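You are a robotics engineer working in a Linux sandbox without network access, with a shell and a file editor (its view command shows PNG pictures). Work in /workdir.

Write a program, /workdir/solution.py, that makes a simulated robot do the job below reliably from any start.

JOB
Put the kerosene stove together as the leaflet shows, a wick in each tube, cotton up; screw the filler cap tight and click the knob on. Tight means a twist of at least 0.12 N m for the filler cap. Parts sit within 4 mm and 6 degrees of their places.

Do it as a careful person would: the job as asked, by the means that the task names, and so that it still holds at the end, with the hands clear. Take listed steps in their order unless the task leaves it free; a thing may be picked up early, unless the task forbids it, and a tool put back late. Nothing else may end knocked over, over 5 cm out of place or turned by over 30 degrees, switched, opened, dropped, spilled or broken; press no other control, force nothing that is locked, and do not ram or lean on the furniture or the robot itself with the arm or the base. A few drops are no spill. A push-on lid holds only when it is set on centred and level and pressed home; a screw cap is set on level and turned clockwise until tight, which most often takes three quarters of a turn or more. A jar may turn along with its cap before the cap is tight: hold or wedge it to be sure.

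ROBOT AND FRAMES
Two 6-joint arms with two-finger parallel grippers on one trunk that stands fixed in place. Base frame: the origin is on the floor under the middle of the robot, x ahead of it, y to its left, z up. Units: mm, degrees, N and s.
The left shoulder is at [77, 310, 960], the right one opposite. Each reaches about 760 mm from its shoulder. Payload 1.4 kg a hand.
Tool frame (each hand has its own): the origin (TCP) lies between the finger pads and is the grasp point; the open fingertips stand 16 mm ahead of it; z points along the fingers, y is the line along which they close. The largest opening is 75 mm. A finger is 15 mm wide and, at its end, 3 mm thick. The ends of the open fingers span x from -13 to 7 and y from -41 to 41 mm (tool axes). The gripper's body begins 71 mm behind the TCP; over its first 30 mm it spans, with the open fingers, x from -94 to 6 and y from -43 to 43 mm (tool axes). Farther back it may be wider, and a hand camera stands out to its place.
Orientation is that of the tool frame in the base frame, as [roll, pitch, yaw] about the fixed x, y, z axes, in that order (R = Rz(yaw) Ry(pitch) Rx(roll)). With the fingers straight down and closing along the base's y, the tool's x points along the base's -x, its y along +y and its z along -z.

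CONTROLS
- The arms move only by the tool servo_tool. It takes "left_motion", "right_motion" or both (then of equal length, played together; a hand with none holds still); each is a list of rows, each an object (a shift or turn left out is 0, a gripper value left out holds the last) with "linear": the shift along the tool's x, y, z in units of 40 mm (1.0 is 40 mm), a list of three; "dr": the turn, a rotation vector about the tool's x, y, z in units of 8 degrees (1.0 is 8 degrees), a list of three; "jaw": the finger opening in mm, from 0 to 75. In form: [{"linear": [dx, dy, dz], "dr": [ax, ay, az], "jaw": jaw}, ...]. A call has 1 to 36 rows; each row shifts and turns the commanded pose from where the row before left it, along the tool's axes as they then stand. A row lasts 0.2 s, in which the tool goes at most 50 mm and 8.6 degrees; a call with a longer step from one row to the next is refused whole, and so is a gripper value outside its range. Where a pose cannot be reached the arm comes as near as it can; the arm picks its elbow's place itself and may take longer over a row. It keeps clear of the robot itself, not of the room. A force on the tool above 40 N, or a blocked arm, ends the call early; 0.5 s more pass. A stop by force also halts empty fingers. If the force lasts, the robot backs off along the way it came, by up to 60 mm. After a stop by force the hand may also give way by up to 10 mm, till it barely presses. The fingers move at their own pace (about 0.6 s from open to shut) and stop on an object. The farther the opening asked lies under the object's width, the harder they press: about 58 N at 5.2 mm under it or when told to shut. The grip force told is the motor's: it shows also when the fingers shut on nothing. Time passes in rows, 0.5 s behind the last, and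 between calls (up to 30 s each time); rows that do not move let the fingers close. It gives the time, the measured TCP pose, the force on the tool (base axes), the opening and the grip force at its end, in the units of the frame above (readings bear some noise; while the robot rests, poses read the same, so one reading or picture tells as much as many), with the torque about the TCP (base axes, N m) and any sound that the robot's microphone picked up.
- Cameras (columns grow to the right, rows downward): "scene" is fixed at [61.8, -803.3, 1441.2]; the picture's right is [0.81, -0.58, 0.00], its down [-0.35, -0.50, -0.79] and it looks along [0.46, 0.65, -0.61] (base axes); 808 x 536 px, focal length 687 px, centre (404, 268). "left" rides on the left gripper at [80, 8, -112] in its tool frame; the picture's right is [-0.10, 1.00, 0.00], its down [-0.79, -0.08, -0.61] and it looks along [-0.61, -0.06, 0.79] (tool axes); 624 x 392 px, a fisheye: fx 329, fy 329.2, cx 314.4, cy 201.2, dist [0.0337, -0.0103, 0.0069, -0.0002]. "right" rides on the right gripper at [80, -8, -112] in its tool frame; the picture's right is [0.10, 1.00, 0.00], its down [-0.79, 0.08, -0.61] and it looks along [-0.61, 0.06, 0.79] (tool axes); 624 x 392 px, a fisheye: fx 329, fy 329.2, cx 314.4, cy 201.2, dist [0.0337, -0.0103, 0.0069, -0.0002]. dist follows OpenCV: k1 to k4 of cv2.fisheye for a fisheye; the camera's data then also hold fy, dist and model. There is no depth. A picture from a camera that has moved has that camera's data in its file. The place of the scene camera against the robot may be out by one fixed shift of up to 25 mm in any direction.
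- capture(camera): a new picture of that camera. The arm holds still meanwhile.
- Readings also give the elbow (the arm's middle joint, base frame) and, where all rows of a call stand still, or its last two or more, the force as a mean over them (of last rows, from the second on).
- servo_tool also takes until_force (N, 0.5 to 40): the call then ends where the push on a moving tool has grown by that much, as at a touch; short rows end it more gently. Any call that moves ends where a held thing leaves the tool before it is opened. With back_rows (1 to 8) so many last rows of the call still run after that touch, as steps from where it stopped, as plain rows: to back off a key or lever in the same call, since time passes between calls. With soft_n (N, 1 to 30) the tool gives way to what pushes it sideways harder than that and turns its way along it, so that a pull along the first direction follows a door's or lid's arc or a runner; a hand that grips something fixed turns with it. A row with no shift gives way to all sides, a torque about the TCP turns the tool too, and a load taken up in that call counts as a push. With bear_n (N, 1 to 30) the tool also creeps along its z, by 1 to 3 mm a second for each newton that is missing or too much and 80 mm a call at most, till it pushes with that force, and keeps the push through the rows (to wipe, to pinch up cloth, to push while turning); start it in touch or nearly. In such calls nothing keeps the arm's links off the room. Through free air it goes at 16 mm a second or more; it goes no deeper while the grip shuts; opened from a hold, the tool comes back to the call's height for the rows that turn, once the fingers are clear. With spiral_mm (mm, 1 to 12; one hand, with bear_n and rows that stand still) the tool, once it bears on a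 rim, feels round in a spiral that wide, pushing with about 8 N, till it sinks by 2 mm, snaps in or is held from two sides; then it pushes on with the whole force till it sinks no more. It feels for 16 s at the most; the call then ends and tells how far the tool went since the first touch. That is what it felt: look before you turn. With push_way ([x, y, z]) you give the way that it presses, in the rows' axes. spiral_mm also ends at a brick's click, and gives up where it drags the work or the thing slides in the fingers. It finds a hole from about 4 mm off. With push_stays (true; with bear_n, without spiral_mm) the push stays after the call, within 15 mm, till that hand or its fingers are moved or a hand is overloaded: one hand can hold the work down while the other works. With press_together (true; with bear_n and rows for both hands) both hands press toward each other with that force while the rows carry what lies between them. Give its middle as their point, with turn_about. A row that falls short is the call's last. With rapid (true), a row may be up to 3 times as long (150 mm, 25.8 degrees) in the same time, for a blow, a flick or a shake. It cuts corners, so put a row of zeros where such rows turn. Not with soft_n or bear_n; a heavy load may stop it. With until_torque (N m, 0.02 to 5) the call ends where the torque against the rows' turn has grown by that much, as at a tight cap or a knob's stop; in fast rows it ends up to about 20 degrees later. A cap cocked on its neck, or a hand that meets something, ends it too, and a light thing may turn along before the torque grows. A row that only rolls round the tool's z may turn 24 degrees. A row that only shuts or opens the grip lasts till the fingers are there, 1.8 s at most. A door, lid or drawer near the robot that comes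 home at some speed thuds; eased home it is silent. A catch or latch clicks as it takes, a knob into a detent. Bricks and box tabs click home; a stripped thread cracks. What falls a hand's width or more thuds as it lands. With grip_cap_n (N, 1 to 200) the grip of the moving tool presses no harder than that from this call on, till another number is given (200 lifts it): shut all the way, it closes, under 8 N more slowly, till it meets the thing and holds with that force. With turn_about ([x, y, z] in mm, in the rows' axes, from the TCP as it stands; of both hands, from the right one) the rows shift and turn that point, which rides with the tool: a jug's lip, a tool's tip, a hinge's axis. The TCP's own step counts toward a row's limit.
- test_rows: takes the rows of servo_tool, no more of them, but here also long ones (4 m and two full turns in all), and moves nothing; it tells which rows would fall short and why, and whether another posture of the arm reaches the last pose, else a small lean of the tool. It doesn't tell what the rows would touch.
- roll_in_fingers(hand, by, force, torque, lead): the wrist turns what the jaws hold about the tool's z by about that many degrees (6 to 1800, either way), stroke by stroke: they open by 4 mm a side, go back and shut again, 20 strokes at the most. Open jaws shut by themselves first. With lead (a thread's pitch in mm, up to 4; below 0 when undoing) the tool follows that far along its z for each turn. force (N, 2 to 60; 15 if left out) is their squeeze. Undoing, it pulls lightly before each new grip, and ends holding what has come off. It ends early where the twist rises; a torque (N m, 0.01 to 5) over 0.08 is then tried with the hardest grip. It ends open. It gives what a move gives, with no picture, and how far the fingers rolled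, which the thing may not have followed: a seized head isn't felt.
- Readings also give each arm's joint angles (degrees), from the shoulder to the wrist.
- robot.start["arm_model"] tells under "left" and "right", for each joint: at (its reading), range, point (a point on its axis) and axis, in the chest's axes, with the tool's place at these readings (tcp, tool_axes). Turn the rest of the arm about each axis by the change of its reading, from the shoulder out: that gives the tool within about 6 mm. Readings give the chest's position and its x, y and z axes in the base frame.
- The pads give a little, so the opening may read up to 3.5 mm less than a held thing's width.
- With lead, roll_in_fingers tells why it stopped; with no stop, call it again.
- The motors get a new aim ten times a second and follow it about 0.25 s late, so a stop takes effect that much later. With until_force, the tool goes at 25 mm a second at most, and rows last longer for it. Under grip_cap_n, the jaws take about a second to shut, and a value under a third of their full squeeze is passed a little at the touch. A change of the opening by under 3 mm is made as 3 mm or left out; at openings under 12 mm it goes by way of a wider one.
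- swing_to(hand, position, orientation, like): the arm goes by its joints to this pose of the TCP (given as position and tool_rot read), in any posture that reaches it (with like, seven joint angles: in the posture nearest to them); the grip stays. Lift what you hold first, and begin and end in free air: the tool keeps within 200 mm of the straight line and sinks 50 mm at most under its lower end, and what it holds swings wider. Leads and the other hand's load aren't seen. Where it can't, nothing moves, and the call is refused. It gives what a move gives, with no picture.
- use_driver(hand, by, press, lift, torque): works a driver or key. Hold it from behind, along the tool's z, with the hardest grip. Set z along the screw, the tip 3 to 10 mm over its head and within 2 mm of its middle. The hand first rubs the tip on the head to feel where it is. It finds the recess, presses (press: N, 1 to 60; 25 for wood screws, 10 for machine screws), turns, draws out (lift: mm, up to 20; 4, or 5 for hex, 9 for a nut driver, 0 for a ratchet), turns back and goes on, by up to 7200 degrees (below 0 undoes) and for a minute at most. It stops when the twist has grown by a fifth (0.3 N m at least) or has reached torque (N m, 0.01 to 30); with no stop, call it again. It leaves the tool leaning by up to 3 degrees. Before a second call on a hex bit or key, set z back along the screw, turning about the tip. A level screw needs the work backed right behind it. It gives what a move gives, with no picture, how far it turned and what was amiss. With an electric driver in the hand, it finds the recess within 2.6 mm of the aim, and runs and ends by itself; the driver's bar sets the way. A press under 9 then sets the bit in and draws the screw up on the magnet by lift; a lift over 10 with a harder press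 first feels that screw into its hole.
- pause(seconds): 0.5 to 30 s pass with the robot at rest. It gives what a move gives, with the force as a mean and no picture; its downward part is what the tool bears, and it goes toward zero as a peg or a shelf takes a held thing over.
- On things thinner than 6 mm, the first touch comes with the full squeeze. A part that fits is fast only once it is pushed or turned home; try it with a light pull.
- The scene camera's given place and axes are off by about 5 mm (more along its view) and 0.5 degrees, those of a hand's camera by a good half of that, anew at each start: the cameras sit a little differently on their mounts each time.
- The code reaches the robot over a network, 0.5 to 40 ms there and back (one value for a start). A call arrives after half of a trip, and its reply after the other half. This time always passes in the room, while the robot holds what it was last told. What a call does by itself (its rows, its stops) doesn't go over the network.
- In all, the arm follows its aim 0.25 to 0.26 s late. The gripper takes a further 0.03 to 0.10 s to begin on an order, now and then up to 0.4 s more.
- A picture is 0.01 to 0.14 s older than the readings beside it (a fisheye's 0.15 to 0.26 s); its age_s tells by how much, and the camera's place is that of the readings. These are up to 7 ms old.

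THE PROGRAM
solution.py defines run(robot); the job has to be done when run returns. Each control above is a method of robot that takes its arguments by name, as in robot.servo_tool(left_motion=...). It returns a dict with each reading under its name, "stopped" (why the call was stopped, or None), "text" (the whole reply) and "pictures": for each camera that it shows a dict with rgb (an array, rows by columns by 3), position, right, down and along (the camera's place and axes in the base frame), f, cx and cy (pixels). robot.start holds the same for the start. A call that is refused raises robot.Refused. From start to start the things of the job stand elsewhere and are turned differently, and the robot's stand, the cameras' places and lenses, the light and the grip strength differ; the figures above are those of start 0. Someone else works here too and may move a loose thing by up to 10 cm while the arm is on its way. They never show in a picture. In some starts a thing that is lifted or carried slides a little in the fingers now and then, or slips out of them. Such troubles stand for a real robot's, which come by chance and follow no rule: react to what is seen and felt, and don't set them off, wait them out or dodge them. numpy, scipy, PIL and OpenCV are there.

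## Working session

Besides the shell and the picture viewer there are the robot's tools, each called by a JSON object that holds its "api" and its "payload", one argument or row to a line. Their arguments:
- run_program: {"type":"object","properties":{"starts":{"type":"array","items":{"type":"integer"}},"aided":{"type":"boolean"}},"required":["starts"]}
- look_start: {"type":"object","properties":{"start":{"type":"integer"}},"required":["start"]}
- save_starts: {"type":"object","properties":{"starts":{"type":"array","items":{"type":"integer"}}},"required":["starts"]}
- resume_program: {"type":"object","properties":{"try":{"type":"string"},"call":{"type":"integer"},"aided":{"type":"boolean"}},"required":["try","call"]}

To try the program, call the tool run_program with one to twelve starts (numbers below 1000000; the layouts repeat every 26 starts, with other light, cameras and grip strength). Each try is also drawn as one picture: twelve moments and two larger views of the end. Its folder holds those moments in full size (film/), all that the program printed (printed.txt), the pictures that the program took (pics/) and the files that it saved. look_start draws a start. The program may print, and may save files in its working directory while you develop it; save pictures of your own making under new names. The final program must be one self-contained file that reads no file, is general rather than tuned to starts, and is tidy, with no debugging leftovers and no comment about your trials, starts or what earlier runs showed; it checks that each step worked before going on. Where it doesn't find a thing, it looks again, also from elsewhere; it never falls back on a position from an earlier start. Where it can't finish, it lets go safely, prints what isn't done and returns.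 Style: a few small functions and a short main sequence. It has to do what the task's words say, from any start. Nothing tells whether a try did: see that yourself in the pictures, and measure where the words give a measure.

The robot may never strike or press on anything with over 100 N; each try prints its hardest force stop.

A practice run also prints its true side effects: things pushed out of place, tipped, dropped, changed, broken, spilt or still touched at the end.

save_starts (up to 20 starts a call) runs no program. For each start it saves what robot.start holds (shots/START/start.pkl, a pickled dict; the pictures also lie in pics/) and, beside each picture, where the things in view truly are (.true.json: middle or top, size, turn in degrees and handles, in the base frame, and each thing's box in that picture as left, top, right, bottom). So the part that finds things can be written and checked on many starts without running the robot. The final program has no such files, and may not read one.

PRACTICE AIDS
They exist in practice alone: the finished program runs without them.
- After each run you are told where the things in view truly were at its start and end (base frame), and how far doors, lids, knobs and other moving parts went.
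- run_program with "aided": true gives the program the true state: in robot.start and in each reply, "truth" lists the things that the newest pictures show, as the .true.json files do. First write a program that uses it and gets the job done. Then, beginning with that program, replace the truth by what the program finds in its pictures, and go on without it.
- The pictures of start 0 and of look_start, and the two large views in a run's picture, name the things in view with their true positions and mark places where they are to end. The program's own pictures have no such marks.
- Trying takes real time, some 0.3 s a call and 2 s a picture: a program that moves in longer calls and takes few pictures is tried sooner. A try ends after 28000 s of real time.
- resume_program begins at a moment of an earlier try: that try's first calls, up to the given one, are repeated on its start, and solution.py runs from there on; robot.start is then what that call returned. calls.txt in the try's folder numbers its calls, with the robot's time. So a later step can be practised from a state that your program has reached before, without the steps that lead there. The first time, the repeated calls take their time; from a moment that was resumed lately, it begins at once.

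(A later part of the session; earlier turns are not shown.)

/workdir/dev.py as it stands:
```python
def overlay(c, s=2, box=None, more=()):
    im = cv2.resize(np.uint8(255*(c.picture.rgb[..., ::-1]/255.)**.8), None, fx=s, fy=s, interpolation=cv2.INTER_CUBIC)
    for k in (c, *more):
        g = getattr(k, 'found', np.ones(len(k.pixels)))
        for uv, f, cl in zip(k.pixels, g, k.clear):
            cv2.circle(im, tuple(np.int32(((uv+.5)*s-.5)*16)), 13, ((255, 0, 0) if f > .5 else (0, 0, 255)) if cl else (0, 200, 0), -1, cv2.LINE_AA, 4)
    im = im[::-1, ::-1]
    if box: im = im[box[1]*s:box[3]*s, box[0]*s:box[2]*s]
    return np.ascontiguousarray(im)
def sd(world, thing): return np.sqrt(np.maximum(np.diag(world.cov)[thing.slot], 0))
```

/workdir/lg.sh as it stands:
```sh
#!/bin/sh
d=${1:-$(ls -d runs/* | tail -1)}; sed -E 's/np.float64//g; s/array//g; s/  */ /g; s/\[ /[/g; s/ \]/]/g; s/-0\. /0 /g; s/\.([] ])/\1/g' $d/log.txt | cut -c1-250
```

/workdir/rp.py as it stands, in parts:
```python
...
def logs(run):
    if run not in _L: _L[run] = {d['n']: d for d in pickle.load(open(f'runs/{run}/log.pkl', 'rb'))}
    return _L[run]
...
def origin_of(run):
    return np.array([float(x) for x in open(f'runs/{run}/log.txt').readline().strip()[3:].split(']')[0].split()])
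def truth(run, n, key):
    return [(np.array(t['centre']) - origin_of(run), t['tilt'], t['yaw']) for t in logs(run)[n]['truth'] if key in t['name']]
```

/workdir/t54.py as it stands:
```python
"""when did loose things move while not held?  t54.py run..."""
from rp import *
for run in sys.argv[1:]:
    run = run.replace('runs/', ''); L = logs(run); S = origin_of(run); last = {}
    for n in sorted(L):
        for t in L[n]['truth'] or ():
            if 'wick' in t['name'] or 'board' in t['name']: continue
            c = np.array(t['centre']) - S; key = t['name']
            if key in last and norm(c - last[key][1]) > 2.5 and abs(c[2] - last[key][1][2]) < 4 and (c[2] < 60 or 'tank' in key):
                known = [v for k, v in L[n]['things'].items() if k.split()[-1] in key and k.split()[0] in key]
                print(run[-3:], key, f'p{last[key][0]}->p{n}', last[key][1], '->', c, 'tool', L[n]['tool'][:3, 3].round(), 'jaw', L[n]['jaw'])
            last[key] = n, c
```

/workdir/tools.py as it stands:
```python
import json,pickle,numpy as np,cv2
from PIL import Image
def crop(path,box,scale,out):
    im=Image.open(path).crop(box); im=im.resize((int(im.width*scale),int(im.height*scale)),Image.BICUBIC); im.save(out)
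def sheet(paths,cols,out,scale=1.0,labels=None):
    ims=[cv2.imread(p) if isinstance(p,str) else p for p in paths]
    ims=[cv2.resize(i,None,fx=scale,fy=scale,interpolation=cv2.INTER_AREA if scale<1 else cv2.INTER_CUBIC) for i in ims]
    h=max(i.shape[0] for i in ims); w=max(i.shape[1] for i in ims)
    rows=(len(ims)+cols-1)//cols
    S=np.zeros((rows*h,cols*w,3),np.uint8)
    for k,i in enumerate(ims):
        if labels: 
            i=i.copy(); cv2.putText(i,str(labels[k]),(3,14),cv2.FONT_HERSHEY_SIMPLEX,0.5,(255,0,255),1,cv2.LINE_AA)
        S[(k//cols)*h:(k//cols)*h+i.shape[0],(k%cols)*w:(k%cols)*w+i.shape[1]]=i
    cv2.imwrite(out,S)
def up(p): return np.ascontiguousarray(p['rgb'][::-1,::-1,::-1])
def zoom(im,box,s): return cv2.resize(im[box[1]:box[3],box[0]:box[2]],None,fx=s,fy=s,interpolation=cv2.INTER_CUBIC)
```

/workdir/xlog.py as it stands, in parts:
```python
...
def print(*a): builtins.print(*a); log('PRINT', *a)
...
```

{"api": "run_program", "payload": {
  "starts": [272,269,273,285,284,282,274,276],
  "aided": true
}}

```text
start 272: the program ran to its end; ended at 2093 s after 778 calls; force stops 0; side effects: none; picture: runs/040_start272/film.png
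truly, at the start (base frame, mm): stove wick middle [275.0, 355.0, 778.0], turned -90.0 degrees; stove wick middle [275.0, 317.0, 778.0], turned -90.0 degrees; stove wick middle [275.0, 279.0, 778.0], turned -90.0 degrees; stove wick middle [275.0, 241.0, 778.0], turned -90.0 degrees; stove wick middle [275.0, 203.0, 778.0], turned -90.0 degrees; stove wick middle [275.0, 165.0, 778.0], turned -90.0 degrees; stove wick middle [275.0, 127.0, 778.0], turned -90.0 degrees; stove wick middle [275.0, 89.0, 778.0], turned -90.0 degrees; inner burner sleeve middle [322.0, -363.0, 796.0], turned -33.0 degrees; outer burner sleeve middle [250.0, -223.0, 800.0], turned -30.0 degrees; heat shield middle [435.0, -203.0, 808.0], turned 93.0 degrees; flame spreader middle [224.0, 32.0, 766.0], turned -88.0 degrees; pan support middle [422.0, 369.0, 765.0], turned -168.0 degrees; filler cap middle [205.0, 114.0, 755.0], turned 96.0 degrees; lever knob middle [237.0, -102.0, 763.0], turned -68.0 degrees; stove tank middle [433.0, 20.0, 855.0], turned -90.0 degrees
truly, at the end (base frame, mm): stove wick middle [419.0, -16.0, 853.0], turned 30.0 degrees; stove wick middle [472.0, 36.0, 853.0], turned -43.0 degrees; inner burner sleeve middle [434.0, 21.0, 871.0], turned -14.0 degrees; outer burner sleeve middle [434.0, 21.0, 875.0], turned 1.0 degrees; heat shield middle [434.0, 20.0, 883.0], turned 152.0 degrees; flame spreader middle [434.0, 21.0, 921.0], turned 22.0 degrees; pan support middle [434.0, 21.0, 960.0], turned 149.0 degrees; filler cap middle [346.0, 51.0, 845.0], turned -9.0 degrees; lever knob middle [326.0, -34.0, 832.0], turned -69.0 degrees

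start 269: the program ran to its end; ended at 2143 s after 788 calls; force stops 0; side effects: none; picture: runs/040_start269/film.png
truly, at the start (base frame, mm): stove wick middle [375.0, 205.0, 778.0], turned -90.0 degrees; stove wick middle [375.0, 167.0, 778.0], turned -90.0 degrees; stove wick middle [375.0, 129.0, 778.0], turned -90.0 degrees; stove wick middle [375.0, 91.0, 778.0], turned -90.0 degrees; stove wick middle [375.0, 53.0, 778.0], turned -90.0 degrees; stove wick middle [375.0, 15.0, 778.0], turned -90.0 degrees; stove wick middle [375.0, -23.0, 778.0], turned -90.0 degrees; stove wick middle [375.0, -61.0, 778.0], turned -90.0 degrees; inner burner sleeve middle [557.0, -616.0, 770.0], turned -175.0 degrees; outer burner sleeve middle [397.0, -483.0, 800.0], turned 162.0 degrees; heat shield middle [573.0, -367.0, 808.0], turned 25.0 degrees; flame spreader middle [420.0, -295.0, 766.0], turned -90.0 degrees; pan support middle [553.0, 164.0, 765.0], turned -117.0 degrees; filler cap middle [325.0, -105.0, 761.0], turned 123.0 degrees; lever knob middle [302.0, 64.0, 751.0], turned -175.0 degrees; chai holder middle [430.0, 690.0, 749.0], turned -90.0 degrees
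truly, at the end (base frame, mm): stove wick middle [520.0, -167.0, 853.0], turned -129.0 degrees; inner burner sleeve middle [535.0, -129.0, 871.0], turned -107.0 degrees; outer burner sleeve middle [534.0, -129.0, 875.0], turned -117.0 degrees; heat shield middle [535.0, -130.0, 883.0], turned 77.0 degrees; flame spreader middle [535.0, -129.0, 921.0], turned -80.0 degrees; pan support middle [535.0, -130.0, 960.0], turned -90.0 degrees; filler cap middle [445.0, -101.0, 845.0], turned 60.0 degrees; lever knob middle [426.0, -185.0, 832.0], turned 139.0 degrees

start 273: the program ran to its end; ended at 2255 s after 870 calls; force stops 0; side effects: none; picture: runs/040_start273/film.png
truly, at the start (base frame, mm): stove wick middle [325.0, 305.0, 778.0], turned -90.0 degrees; stove wick middle [325.0, 267.0, 778.0], turned -90.0 degrees; stove wick middle [325.0, 229.0, 778.0], turned -90.0 degrees; stove wick middle [325.0, 191.0, 778.0], turned -90.0 degrees; stove wick middle [325.0, 153.0, 778.0], turned -90.0 degrees; stove wick middle [325.0, 115.0, 778.0], turned -90.0 degrees; stove wick middle [325.0, 77.0, 778.0], turned -90.0 degrees; stove wick middle [325.0, 39.0, 778.0], turned -90.0 degrees; inner burner sleeve middle [523.0, -437.0, 796.0], turned -38.0 degrees; outer burner sleeve middle [355.0, -315.0, 800.0], turned -90.0 degrees; heat shield middle [548.0, -258.0, 808.0], turned 84.0 degrees; flame spreader middle [301.0, -195.0, 766.0], turned -163.0 degrees; pan support middle [509.0, 241.0, 765.0], turned -178.0 degrees; filler cap middle [259.0, -7.0, 755.0], turned 31.0 degrees; lever knob middle [397.0, -449.0, 763.0], turned 63.0 degrees; stove tank middle [483.0, -30.0, 855.0], turned -90.0 degrees
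truly, at the end (base frame, mm): stove wick middle [469.0, -67.0, 853.0], turned 168.0 degrees; stove wick middle [500.0, -67.0, 853.0], turned -143.0 degrees; stove wick middle [522.0, -14.0, 853.0], turned -174.0 degrees; inner burner sleeve middle [485.0, -30.0, 871.0], turned 12.0 degrees; outer burner sleeve middle [486.0, -30.0, 875.0], turned -8.0 degrees; heat shield middle [485.0, -30.0, 883.0], turned 124.0 degrees; flame spreader middle [485.0, -30.0, 921.0], turned 157.0 degrees; pan support middle [484.0, -29.0, 960.0], turned 150.0 degrees; filler cap middle [395.0, -1.0, 845.0], turned -175.0 degrees; lever knob middle [376.0, -85.0, 832.0], turned 152.0 degrees
the wick 3 sits badly in the hand; trying again
the outer sleeve sits badly in the hand; trying again

start 285: the program ran to its end; ended at 2123 s after 777 calls; force stops 0; side effects: none; picture: runs/040_start285/film.png
truly, at the start (base frame, mm): stove wick middle [275.0, 205.0, 778.0], turned -90.0 degrees; stove wick middle [275.0, 167.0, 778.0], turned -90.0 degrees; stove wick middle [275.0, 129.0, 778.0], turned -90.0 degrees; stove wick middle [275.0, 91.0, 778.0], turned -90.0 degrees; stove wick middle [275.0, 53.0, 778.0], turned -90.0 degrees; stove wick middle [275.0, 15.0, 778.0], turned -90.0 degrees; stove wick middle [275.0, -23.0, 778.0], turned -90.0 degrees; stove wick middle [275.0, -61.0, 778.0], turned -90.0 degrees; inner burner sleeve middle [434.0, -611.0, 769.0], turned 1.0 degrees; outer burner sleeve middle [282.0, -483.0, 800.0], turned -27.0 degrees; heat shield middle [484.0, -402.0, 808.0], turned 15.0 degrees; flame spreader middle [320.0, -295.0, 766.0], turned -90.0 degrees; pan support middle [424.0, 107.0, 765.0], turned 1.0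 degrees; filler cap middle [233.0, 48.0, 761.0], turned 169.0 degrees; lever knob middle [245.0, -103.0, 763.0], turned 86.0 degrees; stove tank middle [433.0, -130.0, 855.0], turned -90.0 degrees
truly, at the end (base frame, mm): inner burner sleeve middle [436.0, -130.0, 871.0], turned 165.0 degrees; outer burner sleeve middle [437.0, -129.0, 875.0], turned 72.0 degrees; heat shield middle [436.0, -129.0, 883.0], turned 77.0 degrees; flame spreader middle [435.0, -129.0, 921.0], turned -80.0 degrees; pan support middle [436.0, -129.0, 960.0], turned 30.0 degrees; filler cap middle [346.0, -100.0, 845.0], turned 57.0 degrees; lever knob middle [327.0, -185.0, 832.0], turned -113.0 degrees
the outer sleeve is not where it was; trying again

start 284: the program ran to its end; ended at 2175 s after 812 calls; force stops 0; side effects: none; picture: runs/040_start284/film.png
truly, at the start (base frame, mm): stove wick middle [325.0, 255.0, 778.0], turned -90.0 degrees; stove wick middle [325.0, 217.0, 778.0], turned -90.0 degrees; stove wick middle [325.0, 179.0, 778.0], turned -90.0 degrees; stove wick middle [325.0, 141.0, 778.0], turned -90.0 degrees; stove wick middle [325.0, 103.0, 778.0], turned -90.0 degrees; stove wick middle [325.0, 65.0, 778.0], turned -90.0 degrees; stove wick middle [325.0, 27.0, 778.0], turned -90.0 degrees; stove wick middle [325.0, -11.0, 778.0], turned -90.0 degrees; inner burner sleeve middle [514.0, -565.0, 769.0], turned 6.0 degrees; outer burner sleeve middle [388.0, -462.0, 800.0], turned 18.0 degrees; heat shield middle [584.0, -330.0, 808.0], turned -79.0 degrees; flame spreader middle [307.0, -149.0, 766.0], turned 171.0 degrees; pan support middle [450.0, 236.0, 765.0], turned 91.0 degrees; filler cap middle [258.0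, 7.0, 755.0], turned 114.0 degrees; lever knob middle [246.0, -74.0, 754.0], turned 176.0 degrees; stove tank middle [483.0, -80.0, 855.0], turned -90.0 degrees
truly, at the end (base frame, mm): stove wick middle [523.0, -64.0, 853.0], turned -170.0 degrees; inner burner sleeve middle [486.0, -79.0, 871.0], turned 65.0 degrees; outer burner sleeve middle [486.0, -79.0, 875.0], turned 107.0 degrees; heat shield middle [485.0, -80.0, 883.0], turned -39.0 degrees; flame spreader middle [485.0, -79.0, 921.0], turned 131.0 degrees; pan support middle [484.0, -80.0, 960.0], turned 30.0 degrees; filler cap middle [396.0, -51.0, 845.0], turned -101.0 degrees; lever knob middle [376.0, -135.0, 832.0], turned -179.0 degrees

start 282: the program ran to its end; ended at 4133 s after 1186 calls; force stops 0; side effects: none; picture: runs/040_start282/film.png
truly, at the start (base frame, mm): stove wick middle [425.0, 255.0, 778.0], turned -90.0 degrees; stove wick middle [425.0, 217.0, 778.0], turned -90.0 degrees; stove wick middle [425.0, 179.0, 778.0], turned -90.0 degrees; stove wick middle [425.0, 141.0, 778.0], turned -90.0 degrees; stove wick middle [425.0, 103.0, 778.0], turned -90.0 degrees; stove wick middle [425.0, 65.0, 778.0], turned -90.0 degrees; stove wick middle [425.0, 27.0, 778.0], turned -90.0 degrees; stove wick middle [425.0, -11.0, 778.0], turned -90.0 degrees; inner burner sleeve middle [593.0, -573.0, 769.0], turned -173.0 degrees; outer burner sleeve middle [455.0, -365.0, 800.0], turned -90.0 degrees; heat shield middle [665.0, -315.0, 808.0], turned 139.0 degrees; flame spreader middle [470.0, -245.0, 766.0], turned -90.0 degrees; pan support middle [552.0, 250.0, 765.0], turned -178.0 degrees; filler cap middle [414.0, -135.0, 761.0], turned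 -179.0 degrees; lever knob middle [351.0, -347.0, 751.0], turned 33.0 degrees; cream work board middle [540.0, -80.0, 753.0], turned -90.0 degrees
truly, at the end (base frame, mm): stove wick middle [548.0, -95.0, 853.0], turned -99.0 degrees; stove wick middle [547.0, -64.0, 853.0], turned -122.0 degrees; stove wick middle [570.0, -117.0, 853.0], turned 180.0 degrees; stove wick middle [570.0, -43.0, 853.0], turned -99.0 degrees; stove wick middle [600.0, -117.0, 853.0], turned -143.0 degrees; stove wick middle [600.0, -43.0, 853.0], turned -120.0 degrees; stove wick middle [622.0, -95.0, 853.0], turned -130.0 degrees; stove wick middle [622.0, -64.0, 853.0], turned -128.0 degrees; inner burner sleeve middle [141.0, -129.0, 75.0], turned 141.0 degrees; outer burner sleeve middle [455.0, -365.0, 800.0], turned -90.0 degrees; heat shield middle [665.0, -315.0, 808.0], turned 139.0 degrees; flame spreader middle [470.0, -245.0, 766.0], turned -90.0 degrees; pan support middle [552.0, 250.0, 765.0], turned -178.0 degrees; filler cap middle [495.0, -51.0, 845.0], turned 150.0 degrees; lever knob middle [476.0, -135.0, 832.0], turned -81.0 degrees
the right arm was stopped: stopped in row 11 (right hand): the held thing left the tool; the commanded pose is now the measured one; trying again
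the inner sleeve is not to be seen; trying again
the inner sleeve is not to be seen; trying again
no place to look from; trying again
no place to look from; trying again
the inner sleeve is not to be seen; trying again
the inner sleeve is not to be seen; trying again
the inner sleeve is not to be seen; trying again
the inner sleeve is not to be seen; trying again
the inner sleeve is not to be seen; trying again
no place to look from; trying again
the inner sleeve is not to be seen; trying again
gave up on the inner sleeve. Not done: inner sleeve, flame spreader, outer sleeve, heat shield, pan support

start 274: the program ran to its end; ended at 2193 s after 814 calls; force stops 0; side effects: none; picture: runs/040_start274/film.png
truly, at the start (base frame, mm): stove wick middle [275.0, 255.0, 778.0], turned -90.0 degrees; stove wick middle [275.0, 217.0, 778.0], turned -90.0 degrees; stove wick middle [275.0, 179.0, 778.0], turned -90.0 degrees; stove wick middle [275.0, 141.0, 778.0], turned -90.0 degrees; stove wick middle [275.0, 103.0, 778.0], turned -90.0 degrees; stove wick middle [275.0, 65.0, 778.0], turned -90.0 degrees; stove wick middle [275.0, 27.0, 778.0], turned -90.0 degrees; stove wick middle [275.0, -11.0, 778.0], turned -90.0 degrees; inner burner sleeve middle [354.0, -477.0, 796.0], turned -163.0 degrees; outer burner sleeve middle [340.0, -358.0, 800.0], turned -175.0 degrees; heat shield middle [506.0, -406.0, 808.0], turned 123.0 degrees; flame spreader middle [320.0, -245.0, 766.0], turned -90.0 degrees; pan support middle [471.0, 163.0, 765.0], turned -177.0 degrees; filler cap middle [205.0, -349.0, 749.0], turned -37.0 degrees; lever knob middle [242.0, -204.0, 763.0], turned -163.0 degrees; stove tank middle [433.0, -80.0, 855.0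], turned -90.0 degrees
truly, at the end (base frame, mm): stove wick middle [419.0, -117.0, 853.0], turned -132.0 degrees; stove wick middle [471.0, -65.0, 853.0], turned -169.0 degrees; inner burner sleeve middle [434.0, -80.0, 871.0], turned -93.0 degrees; outer burner sleeve middle [433.0, -79.0, 875.0], turned -96.0 degrees; heat shield middle [436.0, -78.0, 883.0], turned -177.0 degrees; flame spreader middle [435.0, -79.0, 921.0], turned -99.0 degrees; pan support middle [435.0, -79.0, 960.0], turned 150.0 degrees; filler cap middle [346.0, -50.0, 845.0], turned 93.0 degrees; lever knob middle [326.0, -134.0, 832.0], turned -88.0 degrees

start 276: the program ran to its end; ended at 2150 s after 806 calls; force stops 0; side effects: none; picture: runs/040_start276/film.png
truly, at the start (base frame, mm): stove wick middle [325.0, 305.0, 778.0], turned -90.0 degrees; stove wick middle [325.0, 267.0, 778.0], turned -90.0 degrees; stove wick middle [325.0, 229.0, 778.0], turned -90.0 degrees; stove wick middle [325.0, 191.0, 778.0], turned -90.0 degrees; stove wick middle [325.0, 153.0, 778.0], turned -90.0 degrees; stove wick middle [325.0, 115.0, 778.0], turned -90.0 degrees; stove wick middle [325.0, 77.0, 778.0], turned -90.0 degrees; stove wick middle [325.0, 39.0, 778.0], turned -90.0 degrees; inner burner sleeve middle [485.0, -446.0, 796.0], turned -155.0 degrees; outer burner sleeve middle [323.0, -320.0, 800.0], turned 72.0 degrees; heat shield middle [621.0, -280.0, 807.0], turned -143.0 degrees; flame spreader middle [370.0, -195.0, 766.0], turned -90.0 degrees; pan support middle [492.0, 250.0, 765.0], turned -93.0 degrees; filler cap middle [257.0, 118.0, 755.0], turned -155.0 degrees; lever knob middle [320.0, -16.0, 763.0], turned 44.0 degrees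; cream work board middle [440.0, -30.0, 753.0], turned -90.0 degrees
truly, at the end (base frame, mm): stove wick middle [469.0, -66.0, 853.0], turned -72.0 degrees; stove wick middle [522.0, -15.0, 853.0], turned -32.0 degrees; inner burner sleeve middle [486.0, -29.0, 871.0], turned -96.0 degrees; outer burner sleeve middle [485.0, -30.0, 875.0], turned 162.0 degrees; heat shield middle [484.0, -30.0, 883.0], turned -108.0 degrees; flame spreader middle [487.0, -29.0, 921.0], turned -80.0 degrees; pan support middle [486.0, -30.0, 960.0], turned -90.0 degrees; filler cap middle [396.0, 0.0, 845.0], turned 112.0 degrees; lever knob middle [376.0, -84.0, 832.0], turned 138.0 degrees
the heat shield sits badly in the hand; trying again
the heat shield cannot be lined up; trying again
the heat shield is not where it was; trying again
```

```bash
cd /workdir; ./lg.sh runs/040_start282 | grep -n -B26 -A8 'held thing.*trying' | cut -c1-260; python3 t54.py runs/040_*
```

```text
207- p157 c455 l wick 8 0.67 0.67* 0.71 d [1.4 -0.1 1.2 0 -1.5 -0] at [-162.6 336.4 66.8] true[2.6 -0.4 -0.8] t0/2
208-< pick 46.4s width 9.0 force 33.0
209-> insert c455 wick 8 left
210- p159 c460 rl wick 8 0.73 0.75 0.73* 0.75* 0.74 0.77 d [0.8 -0.1 -0.7 -0.1 0.1 -0] at [-35.9 -16.5 146] true[0.7 0 -1] t2/0
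211- p161 c467 rl wick 8 0.57 0.73 0.57* 0.73* 0.58 0.76 d [0.3 0 -0.2 0 0.1 -0] at [-35 -15.2 135.9] true[0.7 -0.6 0.1] t2/0
212- p163 c473 rl wick 8 0.61 0.71 0.61* 0.71* 0.59 0.73 d [0.1 -0.1 -0.1 -0.1 0.4 -0] at [-35.9 -17.4 133.6] true[0.7 0.3 -0.6] t2/0
213- p165 c476 rl wick 8 0.76 0.71 0.76* 0.72* 0.66 0.73 d [0.3 0 -0.2 0 0.1 -0] at [-35.8 -16.4 133.5] true[0.5 0.1 -0.5] t1/0
214- p167 c479 rl wick 8 0.48 0.50 0.48* 0.48* 0.47 0.46 d [0.1 0 -0.1 0 0 0] at [-36.4 -16.6 107.4] true[0.1 -0.1 -0.4] t1/0
215-< insert 136.9s eyes 2 (yaw -20 lean 45) at [-0.1 0.4 6.1 0 0 -20] sag [0.5 -0.6 1.9 -0.3 -0.2 0.1]
216-> seated c482 wick 8
217- p169 c484 rl wick 8 0.72 0.67 0.72* 0.67* 0.74 0.67 d [-0.2 0.4 -0.5 0.1 0 -0] at [-36.6 -16.8 100.9] true[0.2 -0.1 0.1] t0/0
218-< seated 10.1s True [-0.2 0.4 -0.5 0.1 0 -0]
219-> plan c485 inner sleeve
220-< plan 90.6s right pick(yaw -83 lean 20) place(yaw -69 lean 20) pad [-2.8 0 75] w 58.0+16 final False [-169.5 -34.1 29.7]
221-> pick c485 inner sleeve right
222- p170 c489 right stove 0.00 0.00 0.00 [0 0 0 0 0 0] [0.6 -1.8 0 0 0 0]
223- p170 c489 r inner sleeve 0.33* 0.31 0.17 d [0 0 0 0 0 0] at [8.3 -493.3 17.7] true[-0.3 0.3 -0.7] t90/90
224- p171 c493 right stove 0.00 0.00 0.00 [0 0 0 0 0 -0] [0.6 -1.8 0 0 0 0]
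225- p171 c493 r inner sleeve 0.16 0.33* 0.17 d [0.3 0.4 1.3 0 0 0] at [9 -494.5 17.6] true[-1 1.5 -0.6] t90/90
226- p172 c497 right stove 0.00 0.00 0.00 [0 0 0 0 0 0] [0.6 -1.8 0 0 0 0]
227- p172 c497 r inner sleeve 0.27 0.28* 0.14 d [-0.1 -0.4 -0.1 0.2 -0.1 0] at [8.4 -494.5 17.6] true[-0.4 1.5 -0.6] t90/90
228- p173 c502 right stove 0.00 0.00 0.00 [0 0 0 0 0 -0] [0.6 -1.8 0 0 0 0]
229- p173 c502 r inner sleeve 0.05* 0.04 0.17 d [0 0 0 0 0 0] at [11.7 -498 68.5] true[12.3 2 -29.5] t86/89
230-< pick 62.1s width 50.0 force 50.8
231-> set_down c502 inner sleeve right
232- NOTE call 504 stopped in row 11 (right hand): the held thing left the tool; the commanded pose is now the measured one ['heard: thud', 'stopped in row 11 (right hand): the held thing left the tool; the commanded pose is now the measured one'] [-35.1
233:PRINT the right arm was stopped: stopped in row 11 (right hand): the held thing left the tool; the commanded pose is now the measured one; trying again
234-> retreat c504
235- NOTE call 505 None ['heard: thud']
236-> survey c509
237-< survey 14.2s inner-
238-> survey c511
239-< survey 23.5s inner-
240-> survey c513
241- p176 identify inner sleeve 0.48 [-14.7 27.3 119.4] true[-428.8 -77.1 -796.4] t90/0
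272 lever knob p16->p17 [-198. -122.   11.] -> [-194. -121.   11.] tool [-230.   90.   27.] jaw 44.9
272 lever knob p56->p57 [-193. -120.   51.] -> [-174.  -81.   52.] tool [-172.  -82.   62.] jaw 21.6
273 lever knob p46->p47 [ -89. -418.   49.] -> [-185. -388.   50.] tool [-183. -389.   56.] jaw 21.3
274 lever knob p39->p40 [-193. -124.   11.] -> [-193. -129.   11.] tool [-227. -268.   50.] jaw 45.0
274 lever knob p76->p77 [-194. -129.   51.] -> [-182. -282.   50.] tool [-182. -282.   60.] jaw 28.5
276 heat shield p229->p230 [ 101. -251.   56.] -> [ 105. -248.   56.] tool [ 124. -184.  111.] jaw 19.1
282 enamel tumbler p230->p230 [ 60. 715.  26.] -> [ 60. 810.  26.] tool [-265.  567.  176.] jaw 74.8
282 enamel tumbler p230->p236 [ 60. 810.  26.] -> [ 60. 715.  26.] tool [-131.  402.  215.] jaw 74.8
284 lever knob p49->p50 [-160. -251.   29.] -> [-163. -250.   29.] tool [-167. -255.   36.] jaw 21.1
285 outer burner sleeve p168->p169 [-153. -353.   48.] -> [-157. -356.   48.] tool [-106. -276.   74.] jaw 73.9
285 inner burner sleeve p169->p170 [ -84. -253.   29.] -> [ -91. -245.   29.] tool [-102. -286.   51.] jaw 73.9
285 inner burner sleeve p170->p171 [ -91. -245.   29.] -> [ -88. -247.   29.] tool [-102. -286.   38.] jaw 73.9
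285 outer burner sleeve p170->p171 [-157. -356.   48.] -> [-158. -360.   48.] tool [-102. -286.   38.] jaw 73.9
285 outer burner sleeve p171->p172 [-158. -360.   48.] -> [-159. -363.   48.] tool [-102. -285.   80.] jaw 58.9
```

```bash
cd /workdir && ./lg.sh runs/040_start273 | grep -n -B12 -A14 'PRINT' | cut -c1-170;  ./lg.sh runs/040_start276 | grep -n -B14 -A16 'PRINT' | cut -c1-170
```

```text
131-> seated c338 wick 2
132- p100 c340 lr wick 2 0.55 0.41 0.55* 0.38* 0.56 0.42 d [0.4 0.3 -0.3 0 0 0] at [38.2 -15 101.1] true[-0.4 0 -0.1] t0/0
133-< seated 7.6s True [0.4 0.3 -0.3 0 0 0]
134-> plan c341 wick 3
135-< plan 10.6s left pick(yaw -70 lean 25) place(yaw -30 lean 25) pad [0 0 42] w 9.0+16 final True [16.2 37 75.5]
136-> pick c341 wick 3 left
137- p101 c344 l wick 3 0.45 0.45* 0.45 d [-0.6 0.1 0 0 0 0] at [-160.1 145.6 25.9] true[0.1 -0.6 0.1] t0/0
138- p102 c346 l wick 3 0.56 0.56* 0.58 d [0.2 -0.1 0.1 0 0 0] at [-160.1 145.3 26] true[0.1 -0.3 -0] t0/0
139- p103 c348 l wick 3 0.69 0.69* 0.69 d [0 0 0.2 0 0 0] at [-160.2 145.3 26.2] true[0.2 -0.3 -0.2] t0/0
140- p104 c351 l wick 3 0.52 0.52 0.63* d [3.6 -1 -0.5 -1.3 -6.5 -0] at [-161.3 146.1 64.3] true[0.3 -1.1 1.7] t0/6
141-< pick 38.3s width 8.8 force 32.7
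142-> insert c351 wick 3 left
143:PRINT the wick 3 sits badly in the hand; trying again
144-> retreat c351
145-> set_down c352 wick 3 left
146- p105 c354 l wick 3 0.60 0.61* 0.59 d [-0.5 0 0.6 -0.1 -0.4 0] at [-162.4 144.1 66.9] true[0.4 -1.1 0.1] t6/0
147- p106 c358 l wick 3 0.58 0.58* 0.64 d [-0.4 0.1 0.3 0.2 0.1 -0] at [-160.7 144.7 45] true[0.7 -1.7 0] t7/0
148-> plan c366 wick 3
149-< plan 11.7s right pick(yaw 80 lean 25) place(yaw 40 lean 25) pad [-1.3 0 44.7] w 9.0+16 final True [16 36.9 75.5]
150-> pick c366 wick 3 right
151- p107 c368 r wick 3 0.45* 0.43 0.47 d [0.4 0.5 0 0 0 -0] at [-160.6 145.7 26.3] true[0.6 0.3 -0.3] t0/0
152- p108 c372 r wick 3 0.57 0.57* 0.65 d [-0.2 -0.4 0.1 0 0 0] at [-160.2 145.4 26.4] true[0.2 0.6 -0.4] t0/0
153- p109 c375 r wick 3 0.66 0.66* 0.70 d [0 -0.1 0.1 0 0 0] at [-160 145.4 26.5] true[0 0.6 -0.5] t0/0
154- p110 c378 r wick 3 0.67 0.67* 0.72 d [-0.9 0.2 0.3 0.3 1.1 -0] at [-159.1 145.8 66.6] true[0.1 0.2 -0.6] t1/1
155-< pick 34.1s width 9.1 force 26.2
156-> insert c378 wick 3 right
157- p112 c382 lr wick 3 0.67 0.76 0.67* 0.76* 0.69 0.75 d [-1 -0.1 0.2 -0.2 0.7 -0] at [17.4 37 151.2] true[-0.8 0.1 -0.2] t0/0
--
302- p230 c682 lr flame spreader 0.55 0.77 0.55* 0.77* 0.55 0.76 d [0.2 -0.1 0.3 -0.9 0.2 0] at [0.8 -1.1 169.8] true[-0.4 0.7 -0.8] t0/0
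303-< seated 5.9s True [0.2 -0.1 0.3 -0.9 0.2 0]
304-> plan c683 outer sleeve
305-< plan 1.0s right pick(yaw -30 lean 30) place(yaw 50 lean 30) pad [0 51.5 86] w 2.7+16 final True [0.4 -0.4 75.5]
306-> pick c683 outer sleeve right
307- p231 c685 r outer sleeve 0.55 0.55* 0.55 d [0.8 0.3 0.2 0 0 0] at [-129.8 -285.6 48.4] true[-0.2 0.6 -0.4] t0/0
308- p232 c687 r outer sleeve 0.41 0.41* 0.41 d [0.2 -0.1 -0.4 0 0 0] at [-129.9 -285.8 48] true[-0.1 0.8 -0] t0/0
309- p233 c689 r outer sleeve 0.30 0.30* 0.30 d [0.1 0 -0.1 0 0 0] at [-129.9 -285.9 48] true[-0.1 0.9 0] t0/0
310- p234 c692 r outer sleeve 0.27 0.27* 0.27 d [4.3 -2.4 -2.6 -1.6 1.3 0.1] at [-124.9 -289.3 87] true[-4.1 4.3 5] t3/2
311-< pick 33.1s width 2.1 force 51.2
312-> insert c692 outer sleeve right
313- p236 c697 lr outer sleeve 0.78 0.80 0.78 0.80 0.85* 0.83* d [1.7 0.3 4.5 -0.1 -4.5 -0.2] at [1.4 0.9 266.7] true[-0.2 0.9 -0.7] t6/6
314:PRINT the outer sleeve sits badly in the hand; trying again
315-> retreat c698
316-> set_down c702 outer sleeve right
317- p237 c705 r outer sleeve 0.24 0.23 0.34* d [0.7 0 0.4 -0.3 -0.8 0.2] at [-128.8 -282 90.3] true[-0.2 1 -0.3] t1/1
318- p238 c709 r outer sleeve 0.39 0.40* 0.40 d [-0.3 0.1 0.2 0 0 0] at [-130.2 -284.8 68.3] true[0.2 0.8 -0.3] t1/0
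319- p239 c714 r outer sleeve 0.38 0.38* 0.38 d [-0.1 0 0.1 0 0 0] at [-129.8 -286.1 66.5] true[-0.2 1.1 -0.5] t1/0
320-> plan c720 outer sleeve
321-< plan 1.3s right pick(yaw -40 lean 35) place(yaw 50 lean 35) pad [0 51.5 86] w 2.7+16 final True [0.3 -0.4 75.5]
322-> pick c720 outer sleeve right
323- p240 c722 r outer sleeve 0.56 0.56* 0.56 d [0.8 0.5 -0.1 0 0 0] at [-129 -286 47.8] true[0 1 0.2] t0/0
324- p241 c726 r outer sleeve 0.30 0.30* 0.30 d [0 0 0 0 0 0] at [-129 -286 47.8] true[0 1 0.2] t0/0
325- p242 c730 r outer sleeve 0.23 0.23* 0.23 d [0 0 0 0 0 -0] at [-129 -285.9 47.8] true[0 0.9 0.2] t0/0
326- p243 c733 r outer sleeve 0.48* 0.16 0.17 d [1 0.6 -0.2 0 0 0.1] at [-127.8 -286.5 89.4] true[-0.2 2.5 -0.4] t0/1
327-< pick 44.5s width 2.6 force 51.2
328-> insert c733 outer sleeve right
281-< insert 171.3s eyes 2 (yaw 50 lean 32) at [0 -0.8 0.2 0 0 50] sag [-1.6 2 0.1 0.2 0.3 0]
282-> seated c600 outer sleeve
283- p212 c602 lr outer sleeve 0.86 0.85 0.86* 0.85* 0.88 0.85 d [-0.5 -1.1 -0.9 -0.2 0.3 0] at [-0.1 -0.9 122.6] true[0.3 0.9 0.4] t0/0
284-< seated 8.0s True [-0.5 -1.1 -0.9 -0.2 0.3 0]
285-> plan c603 heat shield
286-< plan 0.5s right pick(yaw 30 lean 31) place(yaw 50 lean 40) pad [0 68.5 102] w 3.5+16 final True [0.2 0 75.5]
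287-> pick c603 heat shield right
288- p213 c605 r heat shield 0.75 0.76* 0.75 d [1.9 0.9 -0.8 0.3 -0.2 -0.2] at [139.4 -249.9 53.6] true[-2.4 -0.1 1.4] t10/10
289- p214 c610 r heat shield 0.70 0.70* 0.70 d [-0.1 -0.3 0.3 -0.2 -0.1 0.1] at [139.2 -250.3 54.1] true[-2.2 0.3 0.9] t10/10
290- p215 c613 r heat shield 0.69 0.69* 0.70 d [0 -0.1 0.1 0 -0.1 -0] at [139.1 -250.3 54.4] true[-2.1 0.3 0.6] t10/10
291- p216 c616 r heat shield 0.71 0.71* 0.73 d [1.7 -3 1 -1.8 0.2 0] at [145.8 -249.7 100.3] true[-6.8 -0.3 -0.3] t9/9
292-< pick 42.4s width 2.0 force 53.9
293-> insert c616 heat shield right
294- p218 c621 lr heat shield 0.75 0.47 0.75 0.48 0.77* 0.71* d [6.8 3.8 -3.1 1.8 -3.6 0.1] at [2.9 4.2 286.3] true[-1.2 1.8 -0.3] t5/5
295:PRINT the heat shield sits badly in the hand; trying again
296-> retreat c622
297-> set_down c626 heat shield right
298- p219 c628 right stove 0.07 0.07 0.12 [0 0 0 0 0 -0] [0.7 0 0 0 0 -0.5]
299- p219 c628 r heat shield 0.68 0.68* 0.69 d [-0.2 0.1 0.2 -0.1 0 0] at [129.8 -254.3 92.5] true[34.2 6.3 52.5] t2/11
300- p220 c634 right stove 0.08 0.07 0.52 [2.7 -0.6 5.2 0 0.4 -0.2] [17.9 1.1 0 0 0 -0.7]
301- p220 c634 r heat shield 0.70 0.70* 0.70 d [0 0 0.1 0 -0.1 0] at [138.2 -250.5 70.3] true[-20.2 0.5 -0.3] t10/10
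302- p221 c639 right stove 0.49 0.49 0.50 [-3.7 -0.2 -0.4 0.2 -0.8 -0.6] [18.7 0.3 0 0 0 -0.6]
303- p221 c639 r heat shield 0.21 0.21 0.69* d [5.5 0.5 -0.7 0.2 -2.7 0.1] at [145 -249.2 76.6] true[-30 0.2 -2.6] t7/7
304- p222 c644 right stove 0.51 0.50 0.54 [1.4 0.3 0.7 -0.1 0.3 0.1] [11 -1.4 0 0 0 0.1]
305- p222 c644 r heat shield 0.68 0.68* 0.69 d [-0.1 0.1 0 0 -0.1 0] at [124.7 -251.9 66.8] true[-13.7 0.9 0.2] t11/11
306- p223 c649 right stove 0.07 0.06 0.11 [0 0 0 0 0 -0] [11 -1.4 0 0 0 0.1]
307- p223 c649 r heat shield 0.66 0.66* 0.69 d [0 0.1 0.1 0 -0.1 0] at [151.5 -248.2 112.1] true[-35.5 -1.8 -52.1] t13/4
308:PRINT the heat shield cannot be lined up; trying again
309-> retreat c649
310-> set_down c650 heat shield right
311- p224 c652 right stove 0.07 0.07 0.08 [0 0 0 0 0 0] [11 -1.4 0 0 0 0.1]
312- p224 c652 r heat shield 0.65 0.65* 0.69 d [0 0 0 0 -0.1 0] at [106.5 -255.2 66.5] true[24.5 6.2 30.5] t11/14
313- p225 c658 right stove 0.20 0.52 0.55 [1.6 -0.7 3.4 0.1 0.3 -0.1] [19.8 0.3 0 0 0 -0.3]
314- p225 c658 r heat shield 0.43 0.43 0.67* d [2.3 -0.1 0.2 0 -1.2 -0] at [123.1 -251.9 64.2] true[-21.1 -0.1 -0.2] t10/10
315- p226 c663 right stove 0.18 0.17 0.18 [0 0 0 0 0 -0] [19.8 0.3 0 0 0 -0.3]
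316- p226 c663 r heat shield 0.67 0.67* 0.68 d [0.2 -0.1 0.1 -0.1 -0.1 0] at [131.2 -250.7 86.8] true[-26.2 0.7 -24.8] t13/8
317- p227 c668 right stove 0.10 0.11 0.17 [0 0 0 0 0 0] [19.8 0.4 0 0 0 -0.3]
318- p227 c668 r heat shield 0.68 0.68* 0.68 d [0 0 0 0 0 0] at [139.8 -249.3 92.6] true[-27.8 -0.7 -32.6] t13/6
319- p228 c673 right stove 0.11 0.12 0.19 [0 0 0 0 0 -0] [19.8 0.3 0 0 0 -0.3]
320- p228 c673 r heat shield 0.64 0.64* 0.66 d [0.1 0 0 0 -0.1 0] at [139.1 -250.6 89.9] true[-30.1 -0.4 -28.9] t12/6
321-> plan c685 heat shield
322-< plan 0.3s right pick(yaw 10 lean 35) place(yaw 50 lean 45) pad [-2.1 68.5 104.1] w 3.5+16 final True [19.8 0.3 75.5]
323-> pick c685 heat shield right
324- p229 c687 right stove 0.31 0.31 0.78 [-0.4 -0.4 -0.8 0 0 0.1] [0.9 0.9 0 0 0 0.1]
325- p229 c687 r heat shield 0.23 0.29* 0.29 d [3.1 -3.9 -6.6 -2.6 -2.9 1] at [138.4 -251.6 47.7] true[-37.4 0.6 8.3] t0/7
326- p230 c692 r heat shield 0.03 0.09 0.34* d [-4.1 9.5 5.2 -0.8 -5.4 0.4] at [128 -243.3 53.5] true[-23 -4.7 2.5] t0/2
327:PRINT the heat shield is not where it was; trying again
328-> retreat c694
329-> survey c699
330- p231 identify heat shield 0.92 [106.6 -249.3 55.8] true[-1.6 1.3 0.2] t0/0
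331- p232 identify heat shield 0.92 [106 -249.5 56.1] true[-1 1.5 -0.1] t0/0
332-< survey 17.8s heat+
333-> plan c703 heat shield
334-< plan 0.7s right pick(yaw 20 lean 40) place(yaw 50 lean 40) pad [0 68.5 102] w 3.5+16 final True [0.6 -0.6 75.5]
335-> pick c703 heat shield right
336- p233 c705 r heat shield 0.74 0.74* 0.74 d [0.7 -0.1 0.3 0 0 -0] at [106.7 -249.4 56.4] true[-1.7 1.4 -0.4] t0/0
337- p234 c707 r heat shield 0.71 0.71* 0.71 d [-0.2 0.1 0 0 0 0] at [106.6 -249.4 56.4] true[-1.6 1.4 -0.4] t0/0
338- p235 c711 r heat shield 0.73 0.73* 0.73 d [-0.1 -0.1 0 0 0 0] at [106.5 -249.6 56.4] true[-1.5 1.6 -0.4] t0/0
339- p236 c714 r heat shield 0.75 0.75* 0.75 d [0.6 -0.2 0 -0.2 0.1 -0] at [107.6 -248.7 98.7] true[-1.6 1.7 -0.7] t0/1
340-< pick 33.0s width 3.1 force 53.9
341-> insert c714 heat shield right
342- p238 c718 lr heat shield 0.76 0.70 0.76* 0.70* 0.76 0.70 d [0.2 0.1 0 0 0 0] at [1.6 2.1 288.5] true[-1.2 1.6 -0.5] t1/1
343- p240 c725 lr heat shield 0.79 0.71 0.79* 0.71* 0.79 0.71 d [0 0.1 -0.1 0 0.1 0] at [-0.7 1.5 266.8] true[-0.8 1.4 -0.8] t0/0
```

```bash
cd /workdir && export OMP_NUM_THREADS=1 && python3 - <<'E'
from rp import *
ims=[]
for r,n in [('040_start282',n) for n in (170,171,172,173)]+[('040_start276',n) for n in (216,219,220,223)]:
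    ims.append(cv2.resize(cv2.imread(f'runs/{r}/o{n:03d}.jpg'),None,fx=.5,fy=.5,interpolation=cv2.INTER_AREA))
cv2.imwrite('v/a.png',np.vstack([np.hstack(ims[k:k+2]) for k in (0,2,4,6)]))
r='040_start276'; S=origin_of(r)
for n in range(213,231):
    d=logs(r).get(n)
    if d: print(n,d['h'],'call',d['call'],'age',d.get('age_s'),'cam read',np.array(d['position'])-S,'est',d['cam'][:3,3],'tool',d['tool'][:3,3],[ (t[0],t[1]) for t in truth(r,n,'shield')])
r='040_start282'; S=origin_of(r)
for n in range(170,174):
    d=logs(r).get(n); print(n,d['jaw'],'cam read',np.array(d['position'])-S,'est',d['cam'][:3,3],'tool',d['tool'][:3,3],truth(r,n,'inner'))
E
```

```text
213 right call 605 age 0.201 cam read [  20.4 -268.8  211. ] est [   3.22 -271.23  205.31] tool [ 111.32 -193.9   157.47] [(array([ 137., -250.,   55.]), 10)]
214 right call 610 age 0.185 cam read [  19.9 -268.7  176.1] est [   2.54 -271.64  171.44] tool [ 110.65 -195.13  122.32] [(array([ 137., -250.,   55.]), 10)]
215 right call 613 age 0.204 cam read [  19.6 -268.5  165.9] est [   2.27 -270.83  161.42] tool [ 110.25 -193.82  112.77] [(array([ 137., -250.,   55.]), 10)]
216 right call 616 age 0.182 cam read [  23.6 -266.2  210.5] est [   5.3  -270.04  205.33] tool [ 113.69 -193.02  157.61] [(array([ 139., -250.,  100.]), 9)]
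217 left call 620 age 0.221 cam read [-302.2  200.4  297.2] est [-300.05  203.63  294.03] tool [-191.47  123.27  283.05] [(array([  1.,   6., 286.]), 5)]
218 right call 621 age 0.191 cam read [-117.1  -75.9  372.6] est [-136.78  -72.9   368.3 ] tool [-54.61  38.9  341.65] [(array([  1.,   6., 286.]), 5)]
219 right call 628 age 0.204 cam read [  16.3 -268.1  218.2] est [  -3.17 -272.98  212.16] tool [ 101.72 -198.56  153.67] [(array([ 164., -248.,  145.]), 2)]
220 right call 634 age 0.181 cam read [  22.6 -265.7  199.2] est [   4.38 -270.32  188.62] tool [ 109.23 -195.04  131.13] [(array([ 118., -250.,   70.]), 10)]
221 right call 639 age 0.177 cam read [  22.3 -266.9  202.6] est [   6.74 -271.18  193.32] tool [ 112.7  -195.65  138.25] [(array([ 115., -249.,   74.]), 7)]
222 right call 644 age 0.193 cam read [  14.2 -265.4  204.4] est [  -4.51 -269.75  194.  ] tool [  97.38 -196.45  129.1 ] [(array([ 111., -251.,   67.]), 11)]
223 right call 649 age 0.196 cam read [  24.6 -263.5  230.6] est [   6.72 -268.02  220.86] tool [ 116.04 -193.63  170.72] [(array([ 116., -250.,   60.]), 13)]
224 right call 652 age 0.195 cam read [   3.9 -267.6  215.2] est [ -15.16 -272.59  200.9 ] tool [  82.71 -199.41  129.6 ] [(array([ 131., -249.,   97.]), 11)]
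225 right call 658 age 0.201 cam read [  11.9 -266.3  204. ] est [  -6.51 -270.59  191.97] tool [  94.57 -196.75  125.92] [(array([ 102., -252.,   64.]), 10)]
226 right call 663 age 0.195 cam read [  13.1 -264.8  217.1] est [  -3.7  -269.79  208.87] tool [ 100.12 -195.75  147.46] [(array([ 105., -250.,   62.]), 13)]
227 right call 668 age 0.172 cam read [  18.6 -263.6  221.5] est [   0.88 -268.39  210.13] tool [ 106.82 -194.5   152.35] [(array([ 112., -250.,   60.]), 13)]
228 right call 673 age 0.172 cam read [  18.4 -264.   219.6] est [   0.68 -268.76  208.19] tool [ 106.54 -195.42  149.54] [(array([ 109., -251.,   61.]), 12)]
229 right call 687 age 0.188 cam read [  10.3 -217.7  190. ] est [  -6.29 -215.99  184.81] tool [ 124.21 -183.54  140.66] [(array([ 101., -251.,   56.]), 0)]
230 right call 692 age 0.195 cam read [   6.1 -220.9  148. ] est [  -9.2  -218.48  145.09] tool [ 123.75 -184.21  110.69] [(array([ 105., -248.,   56.]), 0)]
170 74.8 cam read [ -44.2 -415.3  131. ] est [ -34.1  -421.09  130.86] tool [  10.37 -522.31   66.62] [(array([   8., -493.,   17.]), 90, -173.0)]
171 74.8 cam read [ -44.6 -414.8  103.1] est [ -34.79 -421.16  102.31] tool [   9.46 -522.09   37.48] [(array([   8., -493.,   17.]), 90, -173.0)]
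172 74.8 cam read [ -43.6 -418.4   91.3] est [ -34.66 -422.61   90.75] tool [   9.69 -523.66   26.09] [(array([   8., -493.,   17.]), 90, -173.0)]
173 50.0 cam read [ -42.4 -420.5  139.7] est [ -33.01 -424.45  139.65] tool [  11.8  -526.74   77.29] [(array([  24., -496.,   39.]), 86, 180.0)]
```

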